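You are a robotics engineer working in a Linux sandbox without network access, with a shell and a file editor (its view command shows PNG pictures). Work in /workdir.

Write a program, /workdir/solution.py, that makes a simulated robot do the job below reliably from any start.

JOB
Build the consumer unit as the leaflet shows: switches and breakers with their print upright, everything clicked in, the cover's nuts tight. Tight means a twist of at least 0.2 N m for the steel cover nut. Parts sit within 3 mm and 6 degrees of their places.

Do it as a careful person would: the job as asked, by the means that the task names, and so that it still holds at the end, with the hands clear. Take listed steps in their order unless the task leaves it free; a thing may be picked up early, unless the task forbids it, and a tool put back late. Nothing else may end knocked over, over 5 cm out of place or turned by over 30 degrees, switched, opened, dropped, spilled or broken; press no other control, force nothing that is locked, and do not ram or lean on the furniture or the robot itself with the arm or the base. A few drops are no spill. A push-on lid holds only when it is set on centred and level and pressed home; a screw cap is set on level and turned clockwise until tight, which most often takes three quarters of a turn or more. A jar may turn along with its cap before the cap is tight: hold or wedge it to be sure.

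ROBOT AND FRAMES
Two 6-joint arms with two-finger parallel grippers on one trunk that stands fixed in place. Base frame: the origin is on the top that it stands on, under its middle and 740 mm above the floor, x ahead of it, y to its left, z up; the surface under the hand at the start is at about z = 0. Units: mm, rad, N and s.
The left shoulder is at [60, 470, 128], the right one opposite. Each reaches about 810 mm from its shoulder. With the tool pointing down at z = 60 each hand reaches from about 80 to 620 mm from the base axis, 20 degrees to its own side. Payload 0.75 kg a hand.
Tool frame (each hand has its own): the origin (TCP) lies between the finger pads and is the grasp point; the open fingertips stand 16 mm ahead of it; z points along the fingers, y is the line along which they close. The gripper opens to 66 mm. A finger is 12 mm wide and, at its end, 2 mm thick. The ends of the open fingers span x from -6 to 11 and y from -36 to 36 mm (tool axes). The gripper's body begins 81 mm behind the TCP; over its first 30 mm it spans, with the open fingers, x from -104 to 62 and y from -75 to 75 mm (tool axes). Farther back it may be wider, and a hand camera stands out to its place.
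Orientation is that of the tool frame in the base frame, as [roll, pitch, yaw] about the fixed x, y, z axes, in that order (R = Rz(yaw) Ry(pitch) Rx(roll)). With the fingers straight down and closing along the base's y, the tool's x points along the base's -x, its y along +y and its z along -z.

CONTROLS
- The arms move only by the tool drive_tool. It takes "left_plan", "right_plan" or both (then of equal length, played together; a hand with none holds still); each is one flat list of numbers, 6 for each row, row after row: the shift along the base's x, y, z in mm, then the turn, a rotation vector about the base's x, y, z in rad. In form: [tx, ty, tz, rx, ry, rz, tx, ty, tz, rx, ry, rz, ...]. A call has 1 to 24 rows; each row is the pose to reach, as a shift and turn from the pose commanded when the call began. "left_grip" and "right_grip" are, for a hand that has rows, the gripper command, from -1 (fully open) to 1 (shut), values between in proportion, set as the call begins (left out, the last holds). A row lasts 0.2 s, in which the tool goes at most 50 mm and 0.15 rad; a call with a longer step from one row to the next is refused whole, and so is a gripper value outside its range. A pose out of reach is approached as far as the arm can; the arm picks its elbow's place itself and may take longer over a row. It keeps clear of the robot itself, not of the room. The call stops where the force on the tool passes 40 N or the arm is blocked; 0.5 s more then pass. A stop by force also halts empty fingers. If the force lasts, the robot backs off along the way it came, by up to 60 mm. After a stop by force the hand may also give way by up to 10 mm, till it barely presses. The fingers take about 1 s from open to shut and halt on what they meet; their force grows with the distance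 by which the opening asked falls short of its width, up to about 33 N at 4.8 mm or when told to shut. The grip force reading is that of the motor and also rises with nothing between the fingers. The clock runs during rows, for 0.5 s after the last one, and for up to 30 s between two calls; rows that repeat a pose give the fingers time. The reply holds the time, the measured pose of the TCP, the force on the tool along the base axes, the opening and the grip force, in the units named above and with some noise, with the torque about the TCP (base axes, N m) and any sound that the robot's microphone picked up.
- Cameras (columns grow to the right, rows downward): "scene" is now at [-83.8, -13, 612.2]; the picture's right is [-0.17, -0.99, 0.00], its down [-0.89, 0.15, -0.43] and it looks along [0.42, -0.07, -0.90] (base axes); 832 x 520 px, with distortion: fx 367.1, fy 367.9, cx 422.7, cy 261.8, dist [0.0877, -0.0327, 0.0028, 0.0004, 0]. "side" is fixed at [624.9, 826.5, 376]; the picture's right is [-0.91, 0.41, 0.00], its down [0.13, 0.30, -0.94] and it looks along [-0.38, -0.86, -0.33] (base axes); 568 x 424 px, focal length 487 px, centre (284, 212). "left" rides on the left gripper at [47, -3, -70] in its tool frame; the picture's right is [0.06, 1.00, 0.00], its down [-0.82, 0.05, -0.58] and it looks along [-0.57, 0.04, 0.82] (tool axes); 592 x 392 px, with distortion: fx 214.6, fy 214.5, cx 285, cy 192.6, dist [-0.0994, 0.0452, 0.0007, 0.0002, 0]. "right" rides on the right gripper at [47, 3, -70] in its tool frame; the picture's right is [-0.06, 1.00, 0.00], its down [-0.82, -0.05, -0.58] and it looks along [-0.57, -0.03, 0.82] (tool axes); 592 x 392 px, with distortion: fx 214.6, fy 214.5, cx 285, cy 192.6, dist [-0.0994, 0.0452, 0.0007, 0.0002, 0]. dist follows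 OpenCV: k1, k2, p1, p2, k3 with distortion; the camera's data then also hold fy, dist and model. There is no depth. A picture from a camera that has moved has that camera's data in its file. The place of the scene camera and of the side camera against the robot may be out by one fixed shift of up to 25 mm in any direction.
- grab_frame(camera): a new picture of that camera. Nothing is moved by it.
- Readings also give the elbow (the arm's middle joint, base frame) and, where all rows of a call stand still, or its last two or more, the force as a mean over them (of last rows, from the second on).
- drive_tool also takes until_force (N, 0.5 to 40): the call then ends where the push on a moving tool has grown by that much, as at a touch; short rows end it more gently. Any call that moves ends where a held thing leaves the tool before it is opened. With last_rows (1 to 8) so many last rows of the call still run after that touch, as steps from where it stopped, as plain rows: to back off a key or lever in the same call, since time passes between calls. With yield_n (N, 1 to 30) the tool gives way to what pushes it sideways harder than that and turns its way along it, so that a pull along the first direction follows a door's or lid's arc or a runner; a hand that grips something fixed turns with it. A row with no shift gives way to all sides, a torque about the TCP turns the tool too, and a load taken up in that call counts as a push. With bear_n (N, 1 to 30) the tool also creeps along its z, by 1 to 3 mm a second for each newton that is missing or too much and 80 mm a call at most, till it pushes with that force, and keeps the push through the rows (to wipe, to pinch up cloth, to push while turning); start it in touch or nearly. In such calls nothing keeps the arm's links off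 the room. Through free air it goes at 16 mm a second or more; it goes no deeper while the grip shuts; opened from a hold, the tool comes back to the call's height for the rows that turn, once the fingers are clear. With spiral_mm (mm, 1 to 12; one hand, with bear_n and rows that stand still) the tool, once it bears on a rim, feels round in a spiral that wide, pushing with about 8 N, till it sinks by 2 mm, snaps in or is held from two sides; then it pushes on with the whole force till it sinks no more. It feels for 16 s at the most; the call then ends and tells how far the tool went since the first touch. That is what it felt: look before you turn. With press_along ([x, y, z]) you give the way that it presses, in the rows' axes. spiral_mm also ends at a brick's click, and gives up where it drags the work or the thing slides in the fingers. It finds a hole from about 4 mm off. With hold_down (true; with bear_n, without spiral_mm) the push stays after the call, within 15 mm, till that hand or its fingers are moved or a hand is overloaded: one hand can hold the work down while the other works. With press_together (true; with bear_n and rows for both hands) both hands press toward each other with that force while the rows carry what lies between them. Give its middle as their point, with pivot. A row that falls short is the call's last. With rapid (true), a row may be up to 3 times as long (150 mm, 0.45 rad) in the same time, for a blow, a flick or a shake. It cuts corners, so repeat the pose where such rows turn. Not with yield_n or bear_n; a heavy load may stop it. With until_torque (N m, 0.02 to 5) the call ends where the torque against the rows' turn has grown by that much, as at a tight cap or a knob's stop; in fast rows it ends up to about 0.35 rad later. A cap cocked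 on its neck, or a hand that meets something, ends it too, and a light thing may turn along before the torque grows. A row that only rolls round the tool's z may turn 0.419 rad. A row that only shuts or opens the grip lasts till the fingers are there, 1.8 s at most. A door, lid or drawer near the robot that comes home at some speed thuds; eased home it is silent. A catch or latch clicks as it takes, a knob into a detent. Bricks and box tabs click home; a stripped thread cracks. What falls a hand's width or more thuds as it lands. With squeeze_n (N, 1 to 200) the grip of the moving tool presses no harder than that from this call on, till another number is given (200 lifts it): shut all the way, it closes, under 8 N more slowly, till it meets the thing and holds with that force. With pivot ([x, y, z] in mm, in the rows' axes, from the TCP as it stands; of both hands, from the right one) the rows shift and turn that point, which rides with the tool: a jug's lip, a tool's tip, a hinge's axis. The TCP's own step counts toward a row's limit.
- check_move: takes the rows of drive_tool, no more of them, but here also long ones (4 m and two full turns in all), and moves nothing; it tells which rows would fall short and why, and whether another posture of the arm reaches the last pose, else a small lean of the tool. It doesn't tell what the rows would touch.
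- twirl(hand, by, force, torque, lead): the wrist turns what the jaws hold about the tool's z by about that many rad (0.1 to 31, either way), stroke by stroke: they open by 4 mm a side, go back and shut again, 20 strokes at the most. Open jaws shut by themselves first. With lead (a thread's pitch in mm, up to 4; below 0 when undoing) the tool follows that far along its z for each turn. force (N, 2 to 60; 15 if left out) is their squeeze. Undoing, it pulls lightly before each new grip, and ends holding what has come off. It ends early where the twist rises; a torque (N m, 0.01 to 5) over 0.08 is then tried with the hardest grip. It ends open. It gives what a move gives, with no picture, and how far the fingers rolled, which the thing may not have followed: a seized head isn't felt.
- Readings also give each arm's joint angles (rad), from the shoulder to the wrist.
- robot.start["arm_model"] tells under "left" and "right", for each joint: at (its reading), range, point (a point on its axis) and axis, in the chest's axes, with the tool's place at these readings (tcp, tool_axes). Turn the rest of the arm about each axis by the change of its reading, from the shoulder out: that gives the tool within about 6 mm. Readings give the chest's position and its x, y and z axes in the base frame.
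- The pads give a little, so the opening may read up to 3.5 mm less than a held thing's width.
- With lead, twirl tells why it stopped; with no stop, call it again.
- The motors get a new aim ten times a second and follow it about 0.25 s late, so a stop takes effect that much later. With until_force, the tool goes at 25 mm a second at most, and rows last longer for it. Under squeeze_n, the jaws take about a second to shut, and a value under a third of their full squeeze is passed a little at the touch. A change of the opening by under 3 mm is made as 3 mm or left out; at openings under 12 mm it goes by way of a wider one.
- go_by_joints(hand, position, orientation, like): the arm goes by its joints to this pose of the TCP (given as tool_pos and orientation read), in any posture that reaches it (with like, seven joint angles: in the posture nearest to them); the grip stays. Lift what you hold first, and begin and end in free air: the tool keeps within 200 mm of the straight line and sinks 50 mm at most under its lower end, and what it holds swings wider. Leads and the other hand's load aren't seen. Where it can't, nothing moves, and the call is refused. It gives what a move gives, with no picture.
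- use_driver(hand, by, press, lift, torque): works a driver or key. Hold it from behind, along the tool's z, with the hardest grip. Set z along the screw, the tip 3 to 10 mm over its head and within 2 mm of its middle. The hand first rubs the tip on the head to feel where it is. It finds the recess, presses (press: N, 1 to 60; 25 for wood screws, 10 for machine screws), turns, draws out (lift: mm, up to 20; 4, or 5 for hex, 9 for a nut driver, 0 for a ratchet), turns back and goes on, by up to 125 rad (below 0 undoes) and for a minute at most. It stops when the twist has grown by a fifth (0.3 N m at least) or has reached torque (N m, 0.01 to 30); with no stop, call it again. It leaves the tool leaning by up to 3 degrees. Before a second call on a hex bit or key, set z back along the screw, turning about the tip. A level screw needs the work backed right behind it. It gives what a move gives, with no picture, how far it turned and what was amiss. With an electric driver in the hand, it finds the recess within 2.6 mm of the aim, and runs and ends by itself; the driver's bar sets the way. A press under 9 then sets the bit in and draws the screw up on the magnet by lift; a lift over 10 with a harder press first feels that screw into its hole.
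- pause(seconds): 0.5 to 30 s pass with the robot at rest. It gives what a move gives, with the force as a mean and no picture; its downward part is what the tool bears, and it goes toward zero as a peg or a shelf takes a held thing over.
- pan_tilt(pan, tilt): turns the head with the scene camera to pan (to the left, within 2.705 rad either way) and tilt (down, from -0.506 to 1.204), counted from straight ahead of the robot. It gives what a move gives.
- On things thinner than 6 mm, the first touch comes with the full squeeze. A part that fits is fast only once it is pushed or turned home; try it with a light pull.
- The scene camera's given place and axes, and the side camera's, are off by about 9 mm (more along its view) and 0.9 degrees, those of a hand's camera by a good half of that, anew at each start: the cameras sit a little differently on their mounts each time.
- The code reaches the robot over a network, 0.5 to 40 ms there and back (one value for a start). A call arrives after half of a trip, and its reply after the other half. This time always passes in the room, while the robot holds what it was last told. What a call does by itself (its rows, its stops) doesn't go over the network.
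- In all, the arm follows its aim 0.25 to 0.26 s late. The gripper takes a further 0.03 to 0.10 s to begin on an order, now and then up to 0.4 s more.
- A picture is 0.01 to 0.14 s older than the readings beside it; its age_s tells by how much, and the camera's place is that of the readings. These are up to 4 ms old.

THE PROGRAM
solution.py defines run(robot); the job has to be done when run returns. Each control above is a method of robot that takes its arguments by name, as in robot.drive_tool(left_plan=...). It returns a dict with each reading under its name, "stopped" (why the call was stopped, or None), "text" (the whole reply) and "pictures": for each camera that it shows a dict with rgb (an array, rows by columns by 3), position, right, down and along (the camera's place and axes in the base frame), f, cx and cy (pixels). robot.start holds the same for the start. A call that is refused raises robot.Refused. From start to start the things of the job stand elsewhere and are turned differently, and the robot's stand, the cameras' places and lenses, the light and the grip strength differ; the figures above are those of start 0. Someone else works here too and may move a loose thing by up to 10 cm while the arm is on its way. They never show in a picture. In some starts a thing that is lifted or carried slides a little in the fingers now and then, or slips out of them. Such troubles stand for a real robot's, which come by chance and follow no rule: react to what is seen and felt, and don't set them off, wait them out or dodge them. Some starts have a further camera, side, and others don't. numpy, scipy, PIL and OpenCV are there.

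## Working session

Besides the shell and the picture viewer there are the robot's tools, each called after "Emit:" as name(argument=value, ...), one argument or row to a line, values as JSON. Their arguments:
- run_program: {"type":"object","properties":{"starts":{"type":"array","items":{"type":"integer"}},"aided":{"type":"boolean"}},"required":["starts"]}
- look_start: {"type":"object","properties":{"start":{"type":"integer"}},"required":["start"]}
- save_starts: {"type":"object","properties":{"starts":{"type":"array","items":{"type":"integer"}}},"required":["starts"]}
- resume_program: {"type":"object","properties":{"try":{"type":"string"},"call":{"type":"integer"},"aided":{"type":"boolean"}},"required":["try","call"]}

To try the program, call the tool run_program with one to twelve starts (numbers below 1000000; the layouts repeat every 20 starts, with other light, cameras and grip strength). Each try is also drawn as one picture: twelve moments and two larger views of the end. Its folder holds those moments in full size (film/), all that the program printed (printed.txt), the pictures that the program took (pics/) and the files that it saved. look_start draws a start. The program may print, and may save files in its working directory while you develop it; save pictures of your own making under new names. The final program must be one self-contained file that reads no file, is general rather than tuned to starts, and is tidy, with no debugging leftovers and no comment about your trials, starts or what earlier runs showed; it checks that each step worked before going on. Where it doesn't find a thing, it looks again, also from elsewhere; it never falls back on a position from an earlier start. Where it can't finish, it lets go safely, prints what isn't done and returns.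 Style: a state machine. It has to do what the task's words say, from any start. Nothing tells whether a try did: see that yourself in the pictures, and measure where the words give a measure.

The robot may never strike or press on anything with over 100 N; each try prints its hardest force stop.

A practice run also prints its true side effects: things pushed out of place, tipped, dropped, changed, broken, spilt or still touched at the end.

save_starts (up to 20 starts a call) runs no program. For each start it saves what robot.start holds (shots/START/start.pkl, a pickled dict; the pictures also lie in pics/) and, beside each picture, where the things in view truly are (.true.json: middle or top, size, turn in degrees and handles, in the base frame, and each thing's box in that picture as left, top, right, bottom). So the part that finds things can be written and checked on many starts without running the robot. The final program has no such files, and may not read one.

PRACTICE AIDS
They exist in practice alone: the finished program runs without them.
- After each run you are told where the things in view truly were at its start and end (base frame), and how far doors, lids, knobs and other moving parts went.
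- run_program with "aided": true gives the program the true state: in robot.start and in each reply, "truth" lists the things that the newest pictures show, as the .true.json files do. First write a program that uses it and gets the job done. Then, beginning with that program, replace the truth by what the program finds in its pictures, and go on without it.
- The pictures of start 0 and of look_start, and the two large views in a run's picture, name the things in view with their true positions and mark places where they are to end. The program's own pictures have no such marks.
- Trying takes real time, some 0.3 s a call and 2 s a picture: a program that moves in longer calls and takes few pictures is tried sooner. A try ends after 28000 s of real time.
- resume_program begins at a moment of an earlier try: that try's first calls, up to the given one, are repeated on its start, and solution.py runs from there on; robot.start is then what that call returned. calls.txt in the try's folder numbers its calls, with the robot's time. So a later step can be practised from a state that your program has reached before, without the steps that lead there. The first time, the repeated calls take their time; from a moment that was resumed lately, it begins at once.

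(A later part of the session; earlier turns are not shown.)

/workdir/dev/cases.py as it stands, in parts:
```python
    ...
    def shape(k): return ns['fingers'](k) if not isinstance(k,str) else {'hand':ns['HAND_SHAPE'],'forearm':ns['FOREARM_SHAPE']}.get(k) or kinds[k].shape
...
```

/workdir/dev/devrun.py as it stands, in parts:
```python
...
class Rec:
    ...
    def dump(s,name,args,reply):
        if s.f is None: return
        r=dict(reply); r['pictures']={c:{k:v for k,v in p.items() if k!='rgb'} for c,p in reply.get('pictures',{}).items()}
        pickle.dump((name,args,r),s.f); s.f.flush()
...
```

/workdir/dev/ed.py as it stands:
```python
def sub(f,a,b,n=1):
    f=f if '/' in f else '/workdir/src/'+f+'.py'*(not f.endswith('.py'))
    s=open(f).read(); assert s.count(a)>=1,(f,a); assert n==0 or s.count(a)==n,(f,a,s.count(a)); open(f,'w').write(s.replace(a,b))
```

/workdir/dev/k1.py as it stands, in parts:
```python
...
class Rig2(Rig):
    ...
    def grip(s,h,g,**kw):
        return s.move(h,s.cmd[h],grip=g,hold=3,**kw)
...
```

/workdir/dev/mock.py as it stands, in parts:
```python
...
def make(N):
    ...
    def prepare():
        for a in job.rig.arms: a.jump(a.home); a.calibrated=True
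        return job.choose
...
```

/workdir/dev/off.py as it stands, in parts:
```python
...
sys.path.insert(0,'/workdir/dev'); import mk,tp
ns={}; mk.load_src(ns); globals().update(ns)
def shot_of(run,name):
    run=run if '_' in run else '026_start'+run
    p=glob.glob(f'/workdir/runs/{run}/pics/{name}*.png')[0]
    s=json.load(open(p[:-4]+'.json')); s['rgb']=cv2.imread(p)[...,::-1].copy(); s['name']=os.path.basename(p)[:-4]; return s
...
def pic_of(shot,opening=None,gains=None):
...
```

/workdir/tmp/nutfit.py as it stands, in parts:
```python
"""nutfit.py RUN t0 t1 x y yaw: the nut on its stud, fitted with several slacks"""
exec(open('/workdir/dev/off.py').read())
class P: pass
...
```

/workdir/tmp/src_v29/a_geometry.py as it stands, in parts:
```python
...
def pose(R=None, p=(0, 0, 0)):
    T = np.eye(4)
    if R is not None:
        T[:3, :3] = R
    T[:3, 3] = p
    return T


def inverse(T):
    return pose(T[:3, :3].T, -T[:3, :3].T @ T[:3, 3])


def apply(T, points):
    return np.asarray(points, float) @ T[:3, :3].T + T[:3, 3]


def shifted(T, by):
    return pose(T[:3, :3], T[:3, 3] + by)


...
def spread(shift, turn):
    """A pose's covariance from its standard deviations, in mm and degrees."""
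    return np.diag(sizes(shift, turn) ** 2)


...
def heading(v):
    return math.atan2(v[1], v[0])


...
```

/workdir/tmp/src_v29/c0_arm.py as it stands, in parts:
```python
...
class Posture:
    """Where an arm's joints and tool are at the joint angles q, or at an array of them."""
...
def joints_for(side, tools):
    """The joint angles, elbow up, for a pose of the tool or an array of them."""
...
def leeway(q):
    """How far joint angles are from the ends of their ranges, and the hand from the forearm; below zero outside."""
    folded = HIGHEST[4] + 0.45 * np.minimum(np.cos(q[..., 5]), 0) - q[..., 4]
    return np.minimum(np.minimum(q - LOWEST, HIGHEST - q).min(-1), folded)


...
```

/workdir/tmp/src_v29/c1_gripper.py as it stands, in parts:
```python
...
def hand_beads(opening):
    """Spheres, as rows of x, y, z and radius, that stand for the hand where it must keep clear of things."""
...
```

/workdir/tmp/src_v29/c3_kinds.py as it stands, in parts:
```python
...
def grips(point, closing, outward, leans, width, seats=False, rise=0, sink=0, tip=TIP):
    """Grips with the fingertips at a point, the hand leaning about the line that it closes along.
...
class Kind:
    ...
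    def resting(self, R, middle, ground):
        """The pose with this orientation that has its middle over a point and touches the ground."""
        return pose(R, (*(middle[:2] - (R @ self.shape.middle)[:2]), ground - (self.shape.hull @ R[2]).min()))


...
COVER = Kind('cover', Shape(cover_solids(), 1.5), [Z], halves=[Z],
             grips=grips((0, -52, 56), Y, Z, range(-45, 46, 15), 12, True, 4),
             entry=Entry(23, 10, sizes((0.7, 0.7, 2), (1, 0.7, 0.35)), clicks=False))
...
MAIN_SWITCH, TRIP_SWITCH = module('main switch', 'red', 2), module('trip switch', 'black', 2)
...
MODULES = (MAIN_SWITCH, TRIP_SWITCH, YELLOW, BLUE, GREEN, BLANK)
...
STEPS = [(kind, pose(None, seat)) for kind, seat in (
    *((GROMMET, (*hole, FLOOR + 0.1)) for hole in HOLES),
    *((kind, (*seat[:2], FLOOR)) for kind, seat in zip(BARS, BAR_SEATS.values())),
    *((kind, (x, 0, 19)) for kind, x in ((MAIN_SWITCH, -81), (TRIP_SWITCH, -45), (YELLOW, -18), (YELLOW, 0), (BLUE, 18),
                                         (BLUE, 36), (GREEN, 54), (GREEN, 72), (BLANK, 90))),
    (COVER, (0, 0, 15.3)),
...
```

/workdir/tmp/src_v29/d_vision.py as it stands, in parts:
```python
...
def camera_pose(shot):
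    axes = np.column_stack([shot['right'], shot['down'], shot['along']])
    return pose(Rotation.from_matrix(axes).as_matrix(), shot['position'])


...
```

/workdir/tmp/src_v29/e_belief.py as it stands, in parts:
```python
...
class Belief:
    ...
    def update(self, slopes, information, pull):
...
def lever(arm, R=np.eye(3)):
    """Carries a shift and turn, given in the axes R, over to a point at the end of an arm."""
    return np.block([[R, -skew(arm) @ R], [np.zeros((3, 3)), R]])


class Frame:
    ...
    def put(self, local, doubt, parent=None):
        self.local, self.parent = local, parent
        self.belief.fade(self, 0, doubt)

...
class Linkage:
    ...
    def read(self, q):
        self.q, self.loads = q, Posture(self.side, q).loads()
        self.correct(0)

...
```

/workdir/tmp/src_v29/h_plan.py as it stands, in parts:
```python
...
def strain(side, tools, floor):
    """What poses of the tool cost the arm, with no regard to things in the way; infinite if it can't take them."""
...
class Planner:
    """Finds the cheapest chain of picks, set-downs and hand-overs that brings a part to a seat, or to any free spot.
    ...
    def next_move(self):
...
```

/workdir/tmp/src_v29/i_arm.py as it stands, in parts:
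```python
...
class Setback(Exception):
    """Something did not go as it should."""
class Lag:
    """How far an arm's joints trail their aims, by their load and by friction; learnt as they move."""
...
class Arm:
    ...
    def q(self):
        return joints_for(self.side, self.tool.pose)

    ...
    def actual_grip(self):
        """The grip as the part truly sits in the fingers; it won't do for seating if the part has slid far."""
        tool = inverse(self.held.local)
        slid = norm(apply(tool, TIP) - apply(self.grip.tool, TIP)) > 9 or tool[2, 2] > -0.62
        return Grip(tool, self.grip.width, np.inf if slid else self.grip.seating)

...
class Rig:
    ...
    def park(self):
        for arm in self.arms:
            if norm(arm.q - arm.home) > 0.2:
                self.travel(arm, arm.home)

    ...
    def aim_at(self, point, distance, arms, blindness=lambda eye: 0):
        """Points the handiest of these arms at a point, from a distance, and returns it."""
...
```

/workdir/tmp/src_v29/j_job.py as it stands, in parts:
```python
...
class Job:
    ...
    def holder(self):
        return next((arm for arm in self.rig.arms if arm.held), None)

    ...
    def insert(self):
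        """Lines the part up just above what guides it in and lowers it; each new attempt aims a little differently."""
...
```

View /workdir/tmp/v.png

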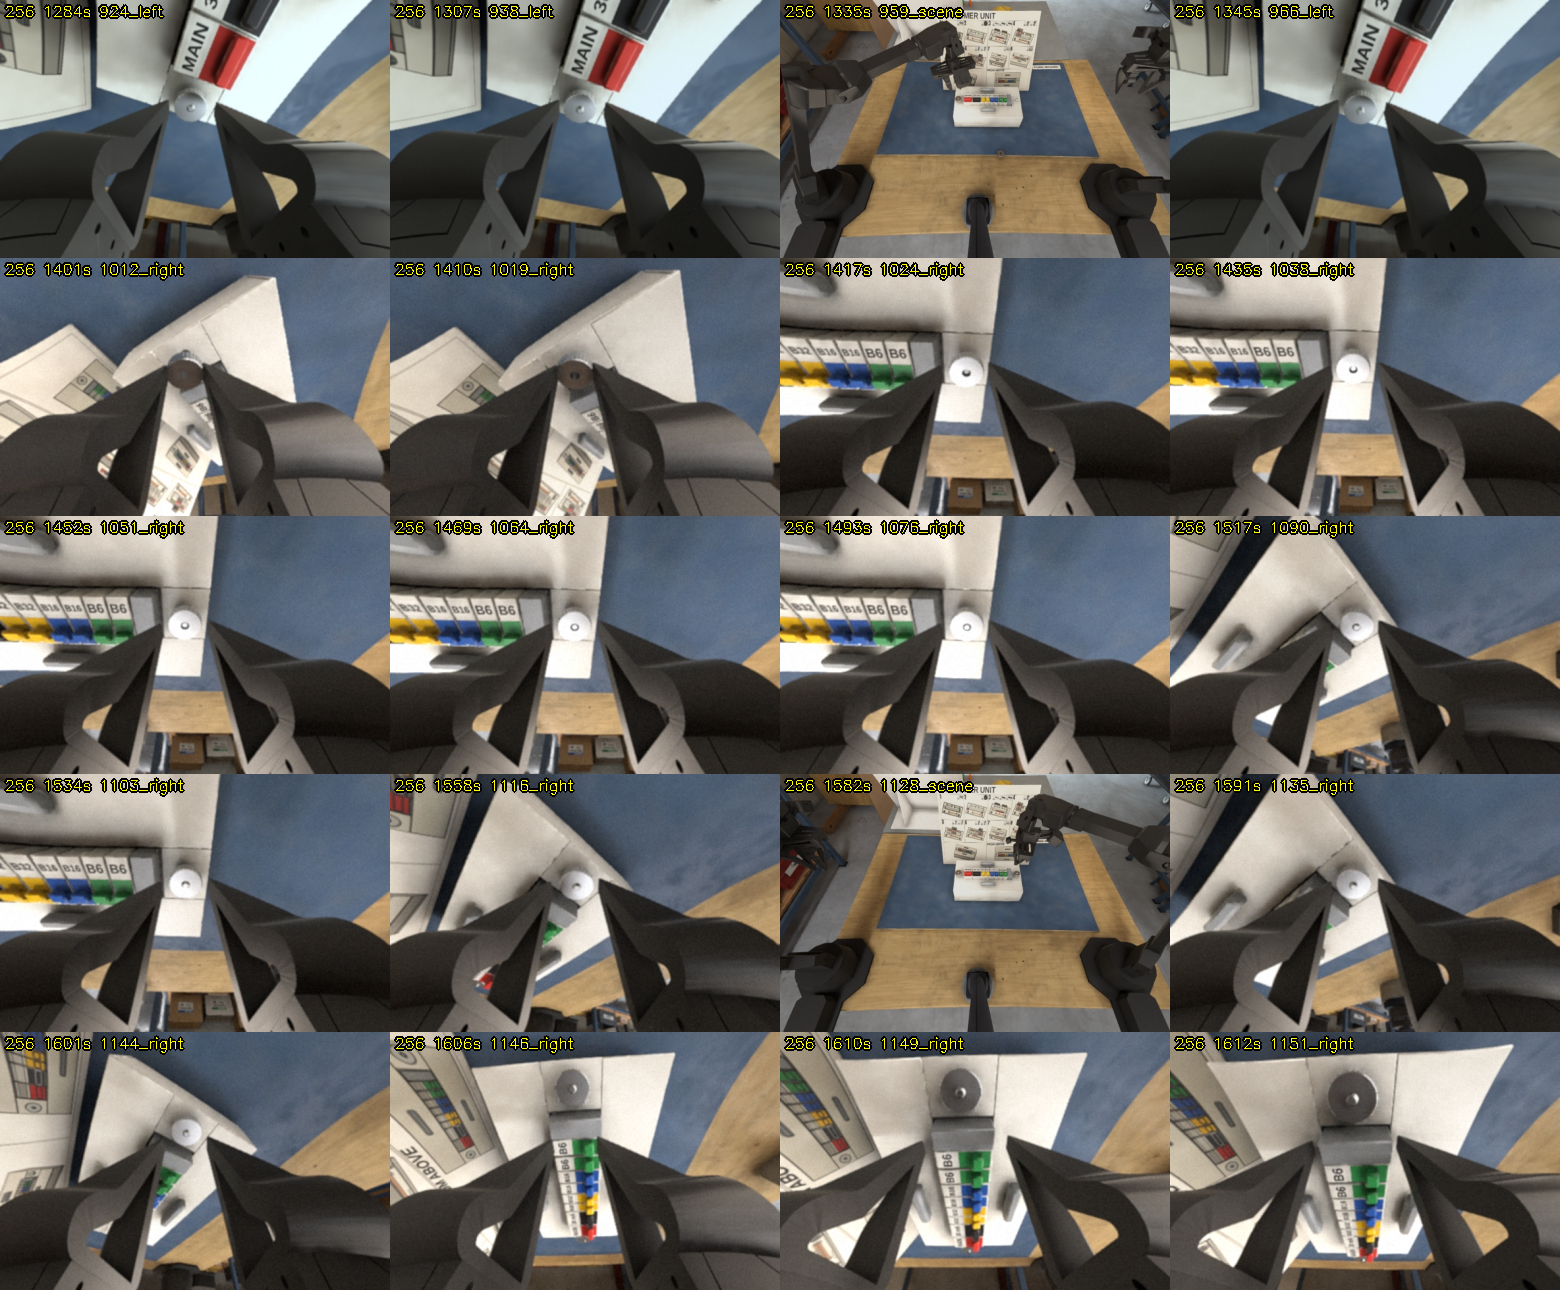

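```bash
cd /workdir && cat src/c3_kinds.py | cut -c1-170; cat src/c1_gripper.py | cut -c1-170; sed -n 1,60p dev/mock.py | cut -c1-190
```

```text
X, Y, Z = np.eye(3)
Grip = collections.namedtuple('Grip', 'tool width seating')


def grips(point, closing, outward, leans, width, seats=False, rise=0, sink=0, tip=TIP):
    """Grips with the fingertips at a point, the hand leaning about the line that it closes along.

    A leaning hand holds the part farther out by up to rise, and reaches past the point by up to sink.
    """
    found = []
    for lean, flip in itertools.product(leans, SIDES):
        z, y = -rot(closing * radians(lean)) @ outward, flip * closing
        R = np.column_stack([np.cross(y, z), y, z])
        at = point + (outward * rise + z * sink) * abs(math.sin(radians(lean)))
        found.append(Grip(pose(R, at - R @ tip), width, (lean / 27) ** 2 if seats and abs(lean) <= 45 else np.inf))
    return found


def module_grips(poles):
    """Across the nose, which seats it; across its height and across its width, to move it."""
    found = grips((0, 0, 50.5), Y, Z, range(-90, 91, 15), 44.8, True, 7)
    for x, y in itertools.product(SIDES, SIDES):
        found += grips((0, 33 * y, 22), Z, x * X, (-30, 0, 30), 44)
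    for lean in range(0, 360, 45):
        outward = rot_x(radians(lean)) @ Z
        found += grips(np.array([0, 0, 28]) + 11 * outward, X, outward, [0], 18 * poles - 0.7)
    return found


def bar_grips(height, hold):
    """Across the middle, which seats it; across one end, to hand it over."""
    return grips((0, 0, hold), Y, Z, range(-45, 46, 15), 12, True, 1.5) \
        + grips((29, 0, 7), Y, Z, range(30, 181, 30), 12) + grips((-29, 0, 7), Y, Z, range(-180, -29, 30), 12) \
        + [grip for s in SIDES
           for grip in grips((28 * s, 0, height / 2), Z, X * s, (-90, -75, -60, -45, 45, 60, 75, 90), height)]


# How a part goes in: the heights over its seat at which it meets what guides it and at which it is surely
# inside that, how well it has to be lined up, how far along the rail it is aimed off, and whether it clicks.
Entry = collections.namedtuple('Entry', 'meets inside tolerance aside clicks', defaults=[0, True])


class Kind:
    """What the parts of one sort share: their shape, how they lie, and how they are held.

    ups and rare_ups are the directions that point up as they lie. Half turns about the axes in halves leave
    them the same, and about those in flips nearly so, which is best told by looking at their tops.
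    """

    def __init__(self, name, shape, ups, rare_ups=(), halves=(), flips=(), round_=False, grips=(), entry=None):
        self.name, self.shape, self.round, self.entry = name, shape, round_, entry
        self.grips = [grip for grip in grips if self.clears(grip)]
        self.halves = [np.eye(3)] + [rot(axis * pi) for axis in halves]
        self.same = np.array([self.turned(R) for half in self.halves
                              for R in turns(np.arange(24 if round_ else 1) * pi / 12, 2) @ half])
        self.flips = [self.turned(rot(axis * pi)) for axis in flips]
        self.blocks = blocks_of(shape.solids)
        self.beads = thinned(shape.edge[shape.sharp], 2 + shape.radius / 12)
        stances = []
        for i, up in enumerate([*ups, *rare_ups]):
            rest = rot_between(up, UP) if up[2] >= 0 else rot_x(pi)
            period = next(n for n in (1, 15, 30) if self.turn_between(rot_z(n * pi / 15) @ rest, rest) < 0.01)
            stances += [(rot_z(n * pi / 15) @ rest, i >= len(ups)) for n in range(period)]
        self.stances, self.rare = map(np.array, zip(*stances))
        self.stable = self.stances[~self.rare | (np.abs(self.stances[:, 2, 0]) > 0.9)]
        self.heights = self.stances[:, 2] @ shape.middle - (self.stances[:, 2] @ shape.hull.T).min(1)

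    def clears(self, grip):
        """Whether the fingers, a little open, are clear of the part."""
        beads = hand_beads(round(grip.width + 4))
        return (self.shape.distance(apply(grip.tool, beads[:, :3])) - beads[:, 3]).min() > 0

    def stance_of(self, T):
        """The number of a stance that has the same side up as a pose."""
        return (self.stances[:, 2] @ T[2, :3]).argmax()

    def turned(self, R):
        return pose(R, self.shape.middle - R @ self.shape.middle)

    def turn_between(self, A, B):
        """The least turn that makes two orientations look the same."""
        if self.round:
            return min(math.acos(np.clip(A[:, 2] @ B @ half[:, 2], -1, 1)) for half in self.halves)
        return min(math.acos(np.clip((np.sum(A * (B @ half)) - 1) / 2, -1, 1)) for half in self.halves)

    def resting(self, R, middle, ground):
        """The pose with this orientation that has its middle over a point and touches the ground."""
        return pose(R, (*(middle[:2] - (R @ self.shape.middle)[:2]), ground - (self.shape.hull @ R[2]).min()))


def unit_of(parts):
    """The base with the parts that have been built into it."""
    solids = base_solids() + [(apply(part.local, corners), paint) for part in parts for corners, paint in part.kind.shape.solids]
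    return Kind('base', Shape(solids, lines=[((x, -16, 23.9), (x, 16, 23.9)) for x in range(-81, 82, 18)]), [Z])


def module(name, colour, poles):
    lying = [X, -X]
    return Kind(name, Shape(module_solids(colour, poles), 1.0), [Z] + lying * (poles - 1), lying * (2 - poles) + [Y, -Y],
                flips=[Z], grips=module_grips(poles), entry=Entry(5, 4, sizes((1.2, 1.2, 2), 1.3), -0.5))


def terminal_bar(name, colour):
    return Kind(name, Shape(bar_solids(colour), 0.8), [Z, Y], [-Z], [Z], grips=bar_grips(25, 9),
                entry=Entry(7.3, 6, sizes((0.9, 0.9, 2), (2.5, 1.3, 1.1))))


BENCH, BASE = Kind('bench', Shape(bench_solids(), 3.0), [Z]), unit_of([])
COVER = Kind('cover', Shape(cover_solids(), 1.5), [Z], halves=[Z],
             grips=grips((0, -52, 56), Y, Z, range(-45, 46, 15), 12, True, 4),
             entry=Entry(23, 10, sizes((0.7, 0.7, 2), (1, 0.7, 0.35)), clicks=False))
GROMMET = Kind('grommet', Shape(grommet_solids(), 0.6), [Z, X], [-Z, unit(X + Z)], flips=[X], round_=True,
               grips=grips((0, 0, 11), Y, Z, range(0, 181, 10), 28, True, 1.5, 2.5),
               entry=Entry(6, 4.5, sizes((0.8, 0.8, 2), (2, 2, 180))))
NUT = Kind('nut', Shape(nut_solids(), 0.6), [Z], [X, -Z], flips=[X], round_=True,
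           grips=grips((0, 0, 9.5), Y, Z, [0], 26, True, tip=TIP * Z)
           + grips((0, 0, 9), Y, Z, (20, 40, 50, 70, 90, 110, 130, 140, 160, 180), 26, False, 1, 2),
           entry=Entry(18.5, 13, sizes((0.7, 0.7, 2), (1.5, 1.5, 180)), clicks=False))
BUSBAR = Kind('busbar', Shape(busbar_solids(), 0.8), [Z], [Y, -Z], [Z], [X], grips=bar_grips(14, 6),
              entry=Entry(7.3, 6, sizes((0.8, 0.8, 2), (2.5, 1, 0.7)), clicks=False))
EARTH_BAR, NEUTRAL_BAR = terminal_bar('earth bar', 'green'), terminal_bar('neutral bar', 'blue')
MAIN_SWITCH, TRIP_SWITCH = module('main switch', 'red', 2), module('trip switch', 'black', 2)
YELLOW, BLUE, GREEN = (module(f'{colour} breaker', colour, 1) for colour in ('yellow', 'blue', 'green'))
BLANK = Kind('blanking module', Shape(module_solids(None, 1), 1.0), [Z, X], [Y, -Z], [Z], grips=module_grips(1),
             entry=Entry(21, 4, sizes((0.9, 1.2, 2), 1.1), 1.0))
BARS = (BUSBAR, EARTH_BAR, NEUTRAL_BAR)
MODULES = (MAIN_SWITCH, TRIP_SWITCH, YELLOW, BLUE, GREEN, BLANK)
# Kinds that are searched for together, and those that differ by the colour of their levers alone.
FAMILIES = ((COVER,), MODULES, (BUSBAR,), (EARTH_BAR,), (NEUTRAL_BAR,), (GROMMET, NUT))
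FAMILY = {kind: family for family in FAMILIES for kind in family}
TWINS = {kind: twins for twins in (MODULES[:2], MODULES[2:5]) for kind in twins}

# The leaflet's steps: a kind of part, and its seat in the base.
STEPS = [(kind, pose(None, seat)) for kind, seat in (
    *((GROMMET, (*hole, FLOOR + 0.1)) for hole in HOLES),
    *((kind, (*seat[:2], FLOOR)) for kind, seat in zip(BARS, BAR_SEATS.values())),
    *((kind, (x, 0, 19)) for kind, x in ((MAIN_SWITCH, -81), (TRIP_SWITCH, -45), (YELLOW, -18), (YELLOW, 0), (BLUE, 18),
                                         (BLUE, 36), (GREEN, 54), (GREEN, 72), (BLANK, 90))),
    (COVER, (0, 0, 15.3)),
    *((NUT, (*stud, 66.3)) for stud in STUDS))]


# ---------------------------------------------------------------- the gripper, in its tool frame

TIP = np.array([2.5, 0.0, 16.0])
OPEN = 66.0
SIDES = (-1, 1)


def finger_solids(opening):
    """Both fingers: two struts each that meet in the tip, and the root behind them."""
    apex = [(0.8, 0.1, 16), (0.8, 1.0, 16), (0.8, 1.85, -1.5), (0.8, 7.9, -1.5)]
    struts = [apex + [(7.6, 0.1, 16), (7.6, 1.0, 16), (17.35, 5.3, -36), (17.65, 24.5, -36),
                      (7.8, 5.3, -36), (7.8, 24.5, -36)],
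              apex + [(-2.6, 0.1, 16), (-2.6, 1.0, 16), (-21.3, 5.2, -36), (-21.3, 20.8, -36),
                      (-10.8, 5.2, -36), (-10.8, 20.8, -36)]]
    roots = [[(x, y, z) for y in (5.3, 26.5) for x, z in outline] for outline in (
        ((7.8, -36), (17.5, -36), (24.5, -43), (27, -51), (25, -59), (18, -62)),
        ((-10.8, -36), (-21.3, -36), (-27, -52), (-25, -60), (-18, -62)),
        ((-20, -57), (20, -57), (-20, -78), (20, -78)))]
    return [((np.array(corners) + (0, opening / 2, 0)) * (1, side, 1), 'robot')
            for side in (1, -1) for corners in struts + roots]


@functools.lru_cache(maxsize=None)
def finger_shape(opening):
    return Shape(finger_solids(opening), pitch=0.7, lowest=-31)


def fingers(opening):
    return finger_shape(round(opening * 2) / 2)


# The rail, the motor, the blind housing and the camera.
HAND_BODY = [box((-30, 20), (-76, 76), (-108, -76), 'robot'), box((-38, 22), (-25, 25), (-200, -105), 'robot'),
             box((-106, -36), (-23, 23), (-140, -86), 'robot'), box((20, 64), (-17, 17), (-102, -64), 'robot')]
HAND_SHAPE = Shape(HAND_BODY, pitch=10)
UPPER_ARM_SHAPE = Shape([box((-45, 100), (-60, 60), (-40, 335), 'robot')], pitch=20)
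FOREARM_SHAPE = Shape([box((-40, FOREARM + 35), (-42, 42), (-32, 32), 'robot')], pitch=20)


def finger_section(back):
    """A finger's extent in x, and outward from its tip's inner face, that far behind its tip."""
    return ((max(-2.6 - 0.36 * back, -27), 7.6 + 0.19 * back + 9 * (back > 55)),
            (min(0.1 * back, 5.3), min(1 + 0.42 * back, 26.5)))


@functools.lru_cache(maxsize=None)
def hand_beads(opening):
    """Spheres, as rows of x, y, z and radius, that stand for the hand where it must keep clear of things."""
    beads = []
    for back, side in itertools.product((0, 5, 11, 18, 26, 35, 45, 56, 68), SIDES):
        (x0, x1), (y0, y1), r = *finger_section(back), 0.07 * back
        beads += [(x, side * (opening / 2 + y), TIP[2] - back, r)
                  for x in np.linspace(x0 + r, x1 - r, 3) for y in (y0 + r, y1 - r)]
    for corners, _ in HAND_BODY:
        counts = np.round(np.ptp(corners, axis=0) / 24).astype(int)
        cell = np.ptp(corners, axis=0) / counts
        beads += [(*(corners.min(0) + cell * (np.array(i) + 0.5)), norm(cell) / 2) for i in np.ndindex(*counts)]
    return np.array(beads)


def hand_blocks(opening):
    """Boxes that stand for the hand where it is in the other hand's way."""
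    solids = list(HAND_BODY)
    for (near, far), side in itertools.product(itertools.pairwise((0, 7, 15, 25, 38, 54, 94)), SIDES):
        x, y = finger_section(far)
        solids.append(box(x, (side * opening / 2, side * (opening / 2 + y[1])), (TIP[2] - near, TIP[2] - far), 'robot'))
    return blocks_of(solids)
"""kinematic mock: python3 dev/mock.py N.. runs the whole job on tmp/sceneN.pkl with oracle vision"""
import os,sys,pickle,time,traceback,io,contextlib
os.environ['OMP_NUM_THREADS']=os.environ['OPENBLAS_NUM_THREADS']='1'
sys.path.insert(0,'/workdir/dev')
import mk,numpy as np
from scipy.spatial.transform import Rotation
def make(N):
    ns={'START':N}; mk.load_src(ns); G=type('G',(),ns); G=type('G',(),{k:staticmethod(v) if callable(v) and not isinstance(v,type) else v for k,v in ns.items() if not k.startswith('__')})
    start=pickle.load(open(f'/workdir/shots/{N%20}/start.pkl','rb')); rng=np.random.default_rng(N)
    class Robot:
        class Refused(Exception): pass
        def __init__(s):
            s.start=start; s.n=0; s.t=0; s.truth=None; s.pics=0; s.lag=G.Lag(); s.job=None
            s.cmd={a:G.pose(Rotation.from_euler('xyz',start[a+'_orientation']).as_matrix(),start[a+'_tool_pos']) for a in ('left','right')}
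            s.q={a:G.joints_for(a,T) for a,T in s.cmd.items()}; s.w={'left':66.,'right':66.}; s.heard=''
        def go(s,a,T):
            aim=G.joints_for(a,T); loads=G.Posture(a,aim).loads()
            lo,hi=aim-s.lag.at(loads,np.ones(6)),aim-s.lag.at(loads,-np.ones(6)); q=np.clip(s.q[a],lo,hi)
            s.q[a]=q+(q!=s.q[a])*rng.normal(size=6)*0.002
        def reply(s):
            s.n+=1; r={'t':s.t,'stopped':None,'text':s.heard,'pictures':{}}; s.heard=''
            for a in s.q:
                T=G.Posture(a,s.q[a]).tool; r.update({a+'_tool_pos':T[:3,3],a+'_orientation':Rotation.from_matrix(T[:3,:3]).as_euler('xyz'),a+'_force':[0,0,0],a+'_ft_torque':[0,0,0],a+'_grip
            return r
        def drive_tool(s,**k):
            for a in s.q:
                if a+'_plan' in k:
                    rows=np.reshape(k[a+'_plan'],(-1,6)); T0=last=s.cmd[a]; assert len(rows)<=24
                    for row in rows:
                        T=G.nudged(T0,row); d=G.difference(T,last); assert np.linalg.norm(d[:3])<=50 and np.linalg.norm(d[3:])<=(.15 if np.linalg.norm(d[:3])>1e-6 else .419),d
                        s.go(a,T); last=T
                    s.cmd[a]=last; dt=0.2*len(rows)+.5
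                    if a+'_grip' in k:
                        w=(1-k[a+'_grip'])*33; m=s.job.move; dt+=0.5
                        s.w[a]=w if w>1 else (m.taker.grip if m.taker and m.taker.arm.side==a else m.grip).width-1
            s.t+=dt; return s.reply()
        def go_by_joints(s,hand,position,orientation,like):
            s.cmd[hand]=G.pose(Rotation.from_euler('xyz',orientation).as_matrix(),position); s.go(hand,s.cmd[hand]); s.t+=2; return s.reply()
        def twirl(s,**k): s.t+=20; s.w[k['hand']]=34; s.heard='stopped: the twist rose'; return s.reply()
        def pause(s,seconds): s.t+=seconds; return s.reply()
        def pan_tilt(s,**k): s.t+=1; return s.reply()
    R=ns['ROBOT']=Robot(); exec(open('/workdir/dev/hooks.py').read(),ns)
    class FakeView:
        def __init__(s,*a): pass
        def track(s,*a,**k): return True
        def find_again(s,*a,**k): return True
        def take_stock(s,*a,**k): pass
        def follow_up(s,*a,**k): pass
        def surface(s,*a): return type('S',(),{'match':1})
        def sight(s,*a,**k): return type('S',(),{'good':False})
        def best_way_round(s,a,b): return a
    def look(self,*a,**k): R.pics+=1; return FakeView()
    G.Rig.look=G.Rig.overview=look
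    def fakebear(self,f):
        R.t+=1.1; p=R.job.part
        if p.kind.entry.clicks and not self.rig.heard_click and f>10 and (p not in R.job.reopened or R.job.reopened.total()>1): R.heard='heard: snap'; self.jaws(0)
        if p.kind is G.NUT and 'POP' in os.environ and not R.job.reopened and self.rig.latches==13: R.heard='heard: pop'
    G.Arm.bear=fakebear
    G.Arm.wring=lambda self,t: True
    roll=G.Arm.roll
```

```bash
cd /workdir && export OMP_NUM_THREADS=1 OPENBLAS_NUM_THREADS=1 && cat > tmp/e30.py <<'E'
import sys; sys.path.insert(0,'dev')
from ed import sub
sub('h_plan','''def strain(side, tools, floor):
    """What poses of the tool cost the arm, with no regard to things in the way; infinite if it can't take them."""
''','''def strain(arm, tools, floor):
    """What poses of the tool cost an arm, with no regard to things in the way; infinite if it can't take them.

    They cost more near joint angles that it has failed to reach more than once.
    """
''')
sub('h_plan','''    q = joints_for(side, tools[likely])
''','''    q = joints_for(arm.side, tools[likely])
    failures = np.maximum(0, 1 - norm(q[:, None] - np.reshape(arm.balked, (-1, 6)), axis=2) / 1.4).sum(1)
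''')
sub('h_plan','''(lowest[likely] < 70), np.inf)
''','''(lowest[likely] < 70)
                            + 8 * np.maximum(0, failures - 1), np.inf)
''')
sub('h_plan','strain(arm.side, ','strain(arm, ',2)
sub('i_arm','strain(arm.side, ','strain(arm, ')
sub('i_arm','''    It is adrift after a stop, which leaves it unclear what it was last told.
''','''    It is adrift after a stop, which leaves it unclear what it was last told. balked lists the joint angles
    that it has failed to reach in the step at hand.
''')
sub('i_arm','self.rig, self.side, self.lag = rig, side, Lag()','self.rig, self.side, self.lag, self.balked = rig, side, Lag(), []')
sub('i_arm','''                raise Setback(f'the {self.side} arm is held up')
''','''                self.balked.append(readings[-1])
                raise Setback(f'the {self.side} arm is held up')
''')
sub('j_job','''            part.vantages.clear()
''','''            part.vantages.clear()
        for arm in rig.arms:
            arm.balked.clear()
''')
sub('c3_kinds','''# Kinds that are searched for together''','''# With the cover on, a module is pressed with the shut fingertips on its top, well away from its lever.
POKES = grips((0, 10, 68), Y, Z, range(-30, 31, 15), 0, True, 5)
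# Kinds that are searched for together''')
sub('h_plan','''        self.grips = list(kind.grips) + ([holder.actual_grip()] if holder else [])
        self.spare = np.array([9] * len(kind.grips) + [3] * bool(holder))
''','''        own = POKES if kind in MODULES and any(part.kind is COVER for part in scene.built) else kind.grips
        self.grips = own + ([holder.actual_grip()] if holder else [])
        self.spare = np.array([9] * len(own) + [3] * bool(holder))
''')
E
cat dev/ed.py; python3 tmp/e30.py; diff -r tmp/src_v29 src | grep -c '^[<>]'; sed -n 60,120p dev/mock.py | cut -c1-220; cat dev/hooks.py | cut -c1-200; grep -n -A14 "def reopen\|def build_in\|def blindness" src/*.py | cut -d- -f3- | cut -c1-170
```

```text
def sub(f,a,b,n=1):
    f=f if '/' in f else '/workdir/src/'+f+'.py'*(not f.endswith('.py'))
    s=open(f).read(); assert s.count(a)>=1,(f,a); assert n==0 or s.count(a)==n,(f,a,s.count(a)); open(f,'w').write(s.replace(a,b))
34
    roll=G.Arm.roll
    G.Arm.roll=lambda self,to,*a,**k: roll(self,to,*a,**k) or (to>.5 and R.job.spent['tighten']>2)
    job=R.job=G.Job(R); kinds={k.name:k for f in G.FAMILIES+((G.BENCH,G.BASE),) for k in f}; sc=job.scene
    for name,T in pickle.load(open(f'/workdir/tmp/scene{N}.pkl','rb')):
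        if name=='nut' and 'FLIP' in os.environ: T=T@G.NUT.flips[0]
        th=G.Thing(sc.belief,kinds[name],T,G.spread((.01,.01,5),.01) if kinds[name].entry else G.spread(.01,.01))
        if name in('bench','base'): setattr(sc,name,th)
        elif G.on_table(th.middle): sc.parts.append(th); sc.settle(th)
    def prepare():
        for a in job.rig.arms: a.jump(a.home); a.calibrated=True
        return job.choose
    job.prepare=prepare
    def skip():
        print('SKIP',job.wanted.name); sc.steps.pop(0); job.spent.clear(); job.seating=False
        for a in job.rig.arms:
            if a.held: sc.parts.remove(a.held); a.held=None; R.w[a.side]=66; a.jump(a.home)
        return job.choose if sc.steps else None
    job.search=skip
    if "RECOVER" not in os.environ: job.recover=skip
    return ns,G,job,R
if __name__=='__main__':
    for N in map(int,sys.argv[1:]):
        ns,G,job,R=make(N); buf=io.StringIO(); c=time.process_time()
        with contextlib.redirect_stdout(buf):
            try: job.run()
            except Exception: traceback.print_exc(file=sys.stdout)
        txt=buf.getvalue(); open(f'/workdir/tmp/mock{N}.txt','w').write(txt); line=''
        for l in txt.splitlines():
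            if l.startswith('== inspect'): line+=' | '+l.split(None,4)[4][:4]+' '
            elif l.startswith('   ->'): w=l.split(); line+={'pick':'p','set_down':'d','hand_over':'h','seat':'S'}.get(w[1],w[1])+w[2][0].upper()+l.split('tilt ')[1].split()[0]+' '
            elif l.startswith('== plan') and 'reopen' in l: line+=' REOPEN '
            elif l.startswith(('Setback','SKIP')) or 'Error' in l: line+='<'+l[:70]+'> '
        print(N,'t%.0f calls %d pics %d cpu %.0f'%(R.t,R.n,R.pics,time.process_time()-c),line,flush=True)
"""logging hooks, exec'd in the src namespace (ROBOT = recording robot)"""
import time as _time, pickle as _pickle
np.set_printoptions(suppress=True,precision=1,linewidth=200,floatmode='fixed')
KEY={'base':BASE,'cover':COVER,'grommet':GROMMET,'busbar':BUSBAR,'earth':EARTH_BAR,'neutral':NEUTRAL_BAR,'main':MAIN_SWITCH,'trip':TRIP_SWITCH,'yellow b':YELLOW,'blue b':BLUE,'green b':GREEN,'blanking
def kind_of(t): return next((k for a,k in KEY.items() if a in t['name']),None)
def fs(d): return '[%.1f %.1f %.1f|%.1f %.1f %.1f]'%(*d[:3],*np.degrees(d[3:]))
def true_of(thing):
    c=[t for t in ROBOT.truth or [] if kind_of(t) and kind_of(t).name==thing.kind.name]
    return min(c,key=lambda t:norm(thing.middle-t['centre'])) if c else None
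def vs_truth(thing):
    t=true_of(thing)
    return '' if t is None else 'err%s tilt %.0f/%.0f'%(thing.middle-t['centre'],np.degrees(np.arccos(np.clip(thing.pose[2,2],-1,1))),t['tilt'])
def wrap(cls,name):
    old=getattr(cls,name)
    def deco(f):
        @functools.wraps(old)
        def new(*a,**k): return f(old,*a,**k)
        setattr(cls,name,new)
    return deco
for _n in [n for n in vars(Job) if n in 'prepare calibrate survey choose search inspect plan pick set_down hand_over seat insert lift press regrip tighten release check tick_off recover give_up finish
    @wrap(Job,_n)
    def _(old,self):
        if 'ON_STATE' in globals(): ON_STATE(self,old.__name__)
        c=_time.process_time(); print('== %s  #%d t%.0f'%(old.__name__,ROBOT.n,ROBOT.t),self.part.kind.name if self.part and old.__name__ not in('tick_off','choose','survey','search','calibrate') else
        try: return old(self)
        finally:
            if old.__name__=='plan' and self.move:
                m=self.move; print('   ->',m.action,m.arm.side,'grip z',m.grip.tool[:3,2],'w',m.grip.width,'tilt %.0f'%np.degrees(np.arccos(-m.station.tool[2,2])),'at',m.station.tool[:3,3],'tight %.1f
            if _time.process_time()-c>3: print('   cpu %.1f'%(_time.process_time()-c))
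@wrap(View,'sight')
def _(old,self,thing,*a,**k):
    s=old(self,thing,*a,**k); keep(self,s); return s
SIGHTS=[]; KEEP=1
def keep(view,s):
    s.n=ROBOT.n; SIGHTS.append(s); del SIGHTS[:-KEEP]
    if KEEP>1:
        import copy; s.picture=copy.copy(view.picture); s.picture.maps={}
@wrap(View,'track')
def _(old,self,thing,*a,**k):
    before=inverse(self.camera.pose)@thing.pose; ok=old(self,thing,*a,**k); s=SIGHTS[-1]; d=difference(inverse(self.camera.pose)@thing.pose,before); R=before[:3,:3].T
    print('   %s #%d %s m%.2f c%.2f n%.0f'%('track' if ok else 'LOST ',ROBOT.n,thing.kind.name[:8],s.fit.match,s.surface.match,s.fit.support),fs(np.r_[R@d[:3],R@d[3:]]),vs_truth(thing)); return ok
@wrap(View,'adopt')
def _(old,self,s,*a,**k):
    th=old(self,s,*a,**k); keep(self,s)
    print('   adopt #%d %s m%.2f c%.2f n%.0f'%(ROBOT.n,s.kind.name,s.fit.match,s.surface.match,s.fit.support),th.middle,vs_truth(th)); return th
@wrap(Arm,'align')
def _(old,self,frame,goal,*a,**k):
    n=ROBOT.n; R=lever(np.zeros(3),goal[:3,:3].T); d=R@difference(frame.pose,goal); r=old(self,frame,goal,*a,**k)
    print('   align',fs(d),'->',fs(R@difference(frame.pose,goal)),'%d nudges'%(ROBOT.n-n)); return r
@wrap(Arm,'bear')
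def _(old,self,*a,**k):
    p=self.tool.pose[:3,3].copy(); r=old(self,*a,**k); print('   bear %.0f'%a[-1],'read',self.force,'|%.0f|'%norm(self.force),'moved',self.tool.pose[:3,3]-p,r or ''); return r
@wrap(Arm,'jaws')
def _(old,self,w,*a,**k):
    r=old(self,w,*a,**k)
    if w==0: print('   shut',self.opening)
    return r
@wrap(Rig,'call')
def _(old,self,control,**k):
    r=old(self,control,**k); h=[l for l in r['text'].splitlines() if l.startswith('heard')]
    if r.get('stopped') or h: print('   !! #%d'%ROBOT.n,control,r.get('stopped') or '',h)
    return r
def dump_scene(scene,name='scene.pkl'):
    _pickle.dump([(t.kind.name,t.pose) for t in [scene.bench]+scene.things],open(name,'wb'))
_ff=find_fingers
def find_fingers(picture,opening,guess):
    f=_ff(picture,opening,guess); print('   fingers m%.2f'%f.match,fs(difference(f.pose,guess))); return f
@wrap(Arm,'lower')
def _(old,self,frame,goal,*a,**k):
    r=old(self,frame,goal,*a,**k); R=lever(np.zeros(3),goal[:3,:3].T); print('   lower',fs(R@difference(frame.pose,goal)),'read',self.force); return r
def in_base(thing):
    t=true_of(thing); b=[t for t in ROBOT.truth or [] if kind_of(t) is BASE]
    if not t or not b: return ''
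    W=pose(rot_z(radians(b[0]['yaw'])),(*b[0]['centre'][:2],9)); return 'TRUE in base %s tilt %s yaw %s base %s %s'%(apply(inverse(W),t['centre'])-thing.kind.shape.middle,t['tilt'],t['yaw'],b[0]['cent

@wrap(Arm,'roll')
def _(old,self,to,*a,**k):
    r=old(self,to,*a,**k)
    if to>-2: print('   roll %.2f -> %.2f twist %.2f'%(to,self.linkage.q[5],self.twist),'pos',self.tool.pose[:3,3],'f',self.force,'w',self.opening)
    return r
@wrap(Job,'is_in')
def _(old,self,part):
    r=old(self,part)
    if part.parent and norm(self.off_seat(part)[:3])<40: print('   is_in',r,fs(self.off_seat(part)),in_base(part))
    return r
@wrap(Scene,'build_in')
def _(old,self,part):
    print('   BUILT',part.kind.name,fs(difference(part.local,min(self.steps[0][1]@part.kind.same,key=lambda T:norm(T-part.local)))),in_base(part)); return old(self,part)
@wrap(View,'best_way_round')
def _(old,self,s,thing):
    r=old(self,s,thing)
    if r is not s: print('   flipped %s m%.2f %.0f -> %s m%.2f %.0f'%(s.kind.name,s.fit.match,s.merit,r.kind.name,r.fit.match,r.merit))
    return r
@wrap(View,'find_again')
def _(old,self,thing,radius):
    r=old(self,thing,radius)
    if not r: print('   NOT FOUND again #%d'%ROBOT.n,thing.kind.name,radius,thing.middle,vs_truth(thing))
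    return r
@wrap(Arm,'drive')
def _(old,self,readings,ways,free=True):
    try: return old(self,readings,ways,free)
    finally:
        d=difference(Posture(self.side,readings[-1]).tool,self.reading)[:3]
        if free and norm(d)>7: print('   short',d)
@wrap(Arm,'moor')
def _(old,self):
    if self.adrift:
        p=self.reading; old(self); print('   moor',fs(difference(self.reading,p)),self.force,'ADRIFT' if self.adrift else '')
@wrap(Arm,'wring')
def _(old,self,t):
    r=old(self,t); print('   wring',r); return r
src/f_view.py:48:    def build_in(self, part):
        """Ticks a step off, and makes its part one with the base."""
        part.put(self.steps.pop(0)[1], spread(1, 1), self.base)
        self.parts.remove(part)
        self.built.append(part)
        self.base.kind = unit_of(self.built)

src/f_view.py:55:    def reopen(self, part):
        """Makes a built-in part one of its own again, and its step the next."""
        self.steps.insert(0, (part.kind, part.local))
        self.built.remove(part)
        self.parts.append(part)
        self.base.kind = unit_of(self.built)

    def ground(self, points, margin=0):
        points = np.asarray(points, float)[..., :2]
        if not self.bench:
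            return np.zeros(points.shape[:-1])
        local = (points - self.bench.pose[:2, 3]) @ self.bench.pose[:2, :2]
        return MAT_TOP * ((local > BENCH.shape.low[:2] - margin) & (local < BENCH.shape.high[:2] + margin)).all(-1)

    def over_base(self, kind, T):

src/f_view.py:93:    def blindness(self, part, eye):
        """How poor the view of a part is from a place: hidden, untelling, or the same as an earlier one."""
        points = apply(part.pose, part.kind.shape.face[:20]) - eye
        others = [(thing.kind.shape, shifted(thing.pose, -eye)) for thing in self.things if thing is not part]
        hidden = (cast(others, unit(points))[0] < norm(points, axis=1)).mean()
        return 4 * hidden + 8 * part.untold(eye) + 2 * sum(norm(eye - vantage) < 70 for vantage in part.vantages)

    def settle(self, part):
        """Corrects the belief by the fact that a loose part touches the ground and doesn't sink into it."""
        if not part.kind.entry or part.parent or self.over_base(part.kind, part.pose):
            return
        for _ in range(3):
            points = apply(part.pose, part.kind.beads)
            least, most = (points[:, 2] - self.ground(points, margin) for margin in (2.5, -2.5))
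            gaps = least if least.min() > 0 else most
```

```bash
cd /workdir && export OMP_NUM_THREADS=1 OPENBLAS_NUM_THREADS=1 && cat > tmp/ped.py <<'E'
import sys,json,glob; sys.path.insert(0,'/workdir/dev')
import mock,numpy as np,io,contextlib
from scipy.spatial.transform import Rotation
ns,G,job,R=mock.make(17); globals().update({k:v for k,v in ns.items() if k not in('R','G','job')})
exec(open('/workdir/dev/off.py').read().split("globals().update(ns)")[1])
sc=job.scene; L=job.rig.arms[0]
def own(q,opening=66):
    P=Posture('left',q); b=hand_beads(opening); pts=apply(P.tool,b[:,:3])
    seg=P.elbow-P.shoulder; t=np.clip((pts-P.shoulder)@seg/(seg@seg),0,1); du=norm(pts-P.shoulder-t[:,None]*seg,axis=1)-b[:,3]
    low=pts[:,2]-b[:,3]<150; dp=(norm(pts[:,:2]-P.shoulder[:2],axis=1)-b[:,3])
    f=P.wrist-P.elbow; t=np.clip((pts-P.elbow)@f/(f@f),0,1); df=norm(pts-P.elbow-t[:,None]*f,axis=1)-b[:,3]
    return 'q %s upper %.0f pedestal %.0f plate %.0f leeway %.2f tcp %s'%(np.array2string(q,precision=2),du.min(),dp[low].min() if low.any() else 999,dp[pts[:,2]<50].min() if (pts[:,2]<50).any() else 999,leeway(q),P.tool[:3,3])
tools={}
for n in ('385','388','391'):
    s=shot_of('032_start257',n); T=camera_pose(s)@inverse(L.camera.local); tools[n]=T; print(n,own(joints_for('left',T)))
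for d in (10,20,30): print('ahead',d,own(joints_for('left',shifted(T,d*T[:3,2]))))
part=next(p for p in sc.parts if p.kind is MAIN_SWITCH)
pic,tool=pic_of(shot_of('032_start257','391'))
# lever side faces the camera's heading
h=heading(T[:3,2]); print('heading',np.degrees(h))
best=None
for Rr in MAIN_SWITCH.stances:
    if abs(Rr[2,0])>.9 and (best is None or -Rr[:2,2]@T[:2,2]>-best[:2,2]@T[:2,2]) and (Rr[:,1]@T[:3,1])<0: best=Rr
part.put(MAIN_SWITCH.resting(best,np.array([145,324,18.]),0),spread(.01,.01))
import pickle; pickle.dump(part.pose,open('/workdir/tmp/ped_pose.pkl','wb'))
with contextlib.redirect_stdout(io.StringIO()):
    job.prepare()
for k in range(4):
    with contextlib.redirect_stdout(io.StringIO()):
        job.rig.park(); a=job.rig.aim_at(part.middle,65+.7*part.kind.shape.radius,job.rig.arms,functools.partial(sc.blindness,part))
    print('inspect',k,own(a.q)); part.vantages.append(a.camera.pose[:3,3])
for s in range(6):
    with contextlib.redirect_stdout(io.StringIO()):
        m=Planner(sc,job.rig.arms,part,STEPS[5][1],1.0,s,False).next_move()
    print('pick',s,m and (m.grip.width,own(joints_for('left',m.station.tool),round(m.station.opening))))
E
(POP=1 timeout 300 python3 dev/mock.py 16 > tmp/m16.txt 2>&1 &  timeout 200 python3 tmp/ped.py; wait); cat tmp/m16.txt | cut -c1-700; tail -n 42 tmp/mock16.txt | cut -c1-170
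```

```text
16 t1181 calls 551 pics 269 cpu 52  | grom pL15 SL0  | grom pL0 dL0 pR0 SR0  | busb pR1 SR0  | eart pR0 SR0  | neut pR17 hR51 SL15  | main  | main  | main pL0 dL0 pL30 dL60 pL0 SL0  | trip  | trip  | trip pL12 dL0 pL30 dL60 pR15 SR15  | yell pL0 dL0 pR15 SR15  | yell pL0 dL0 pR15 SR16  | blue pL0 dL0 pR15 SR16  | blue pL0 dL0 pR15 SR16  | gree pL0 dL0 pR15 SR15  | gree pL0 dL0 pR15 SR15  | blan pR0 SR1  | cove pR0 SR1  | nut pL13 SL0 pL15 pL30  | nut pR6 SR0 
   -> seat right grip z [ 0.0  0.0 -1.0] w 26 tilt 0 at [ 396.4 -165.0   99.9] tight 5.5 q [ 42.0  22.0  85.0  -0.0  74.0 -16.0]
== seat  #517 t1109 nut
== insert  #519 t1113 nut
   align [0.1 -0.3 3.0|0.1 -0.0 0.1] -> [0.3 -0.3 -0.4|-0.0 -0.4 0.1] 1 nudges
   lower [-1.4 0.1 1.2|0.2 0.5 0.2] read [0 0 0]
   lower [0.0 -0.3 -0.1|0.1 -0.0 0.2] read [0 0 0]
   is_in True [-0.1 -0.2 -2.6|0.0 -0.0 0.0] 
== regrip  #525 t1122 nut
   roll -1.56 -> -1.56 twist 0.00 pos [ 395.6 -165.3  111.5] f [0 0 0] w 32.5
   is_in True [0.0 0.0 0.0|0.0 -0.0 -0.0] 
   is_in True [0.0 0.0 0.0|0.0 -0.0 -0.0] 
   align [-0.3 0.7 1.4|-0.3 0.1 -0.0] -> [-0.3 0.7 1.4|-0.3 0.1 -0.0] 0 nudges
   align [-0.3 0.5 -0.1|-0.1 0.1 -0.0] -> [-0.3 0.5 -0.1|-0.1 0.1 -0.0] 0 nudges
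   shut 25
== tighten  #530 t1130 nut
   roll 0.61 -> 0.60 twist 0.00 pos [ 395.7 -165.2  100.9] f [0 0 0] w 25
   roll 2.78 -> 2.77 twist 0.00 pos [ 396.0 -164.9  100.9] f [0 0 0] w 25
== regrip  #532 t1139 nut
   roll -1.56 -> -1.56 twist 0.00 pos [ 396.0 -165.0  112.8] f [0 0 0] w 32.5
   is_in True [0.0 0.0 0.0|0.0 -0.0 -0.0] 
   is_in True [0.0 0.0 0.0|0.0 -0.0 -0.0] 
   align [-0.3 0.2 0.1|-0.1 0.1 -0.0] -> [-0.3 0.2 0.1|-0.1 0.1 -0.0] 0 nudges
   align [-0.3 -0.7 -1.6|0.4 0.1 0.0] -> [-0.3 -0.2 -0.0|0.4 0.1 -0.0] 1 nudges
   shut 25
== tighten  #539 t1150 nut
   roll 0.61 -> 0.60 twist 0.00 pos [ 396.3 -164.7  100.9] f [0 0 0] w 25
   roll 2.78 -> 2.77 twist 0.00 pos [ 396.3 -164.7  100.9] f [0 0 0] w 25
== regrip  #541 t1160 nut
   roll -1.56 -> -1.56 twist 0.00 pos [ 395.4 -165.5  114.1] f [0 0 0] w 32.5
   is_in True [0.0 0.0 0.0|0.0 -0.0 -0.0] 
   is_in True [0.0 0.0 0.0|0.0 -0.0 -0.0] 
   align [-0.3 1.0 -1.3|-0.1 0.1 -0.0] -> [-0.3 1.0 -1.3|-0.1 0.1 -0.0] 0 nudges
   align [-0.3 0.3 1.0|-0.2 0.1 -0.0] -> [-0.3 0.3 1.0|-0.2 0.1 -0.0] 0 nudges
   shut 25
== tighten  #547 t1169 nut
   roll 0.61 -> 0.60 twist 0.00 pos [ 395.9 -165.0   99.8] f [0 0 0] w 25
== release  #548 t1175 nut
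== check  #550 t1178 nut
   is_in True [0.0 0.0 0.0|0.0 -0.0 -0.0] 
== tick_off  #550 t1178 
   BUILT nut [0.0 0.0 0.0|0.0 0.0 0.0] 
== finish  #550 t1178 
Traceback (most recent call last):
  File "/workdir/tmp/ped.py", line 15, in <module>
    s=shot_of('032_start257',n); T=camera_pose(s)@inverse(L.camera.local); tools[n]=T; print(n,own(joints_for('left',T)))
  File "<string>", line 5, in shot_of
NameError: name 'os' is not defined. Did you mean: 's'? Or did you forget to import 'os'?
```

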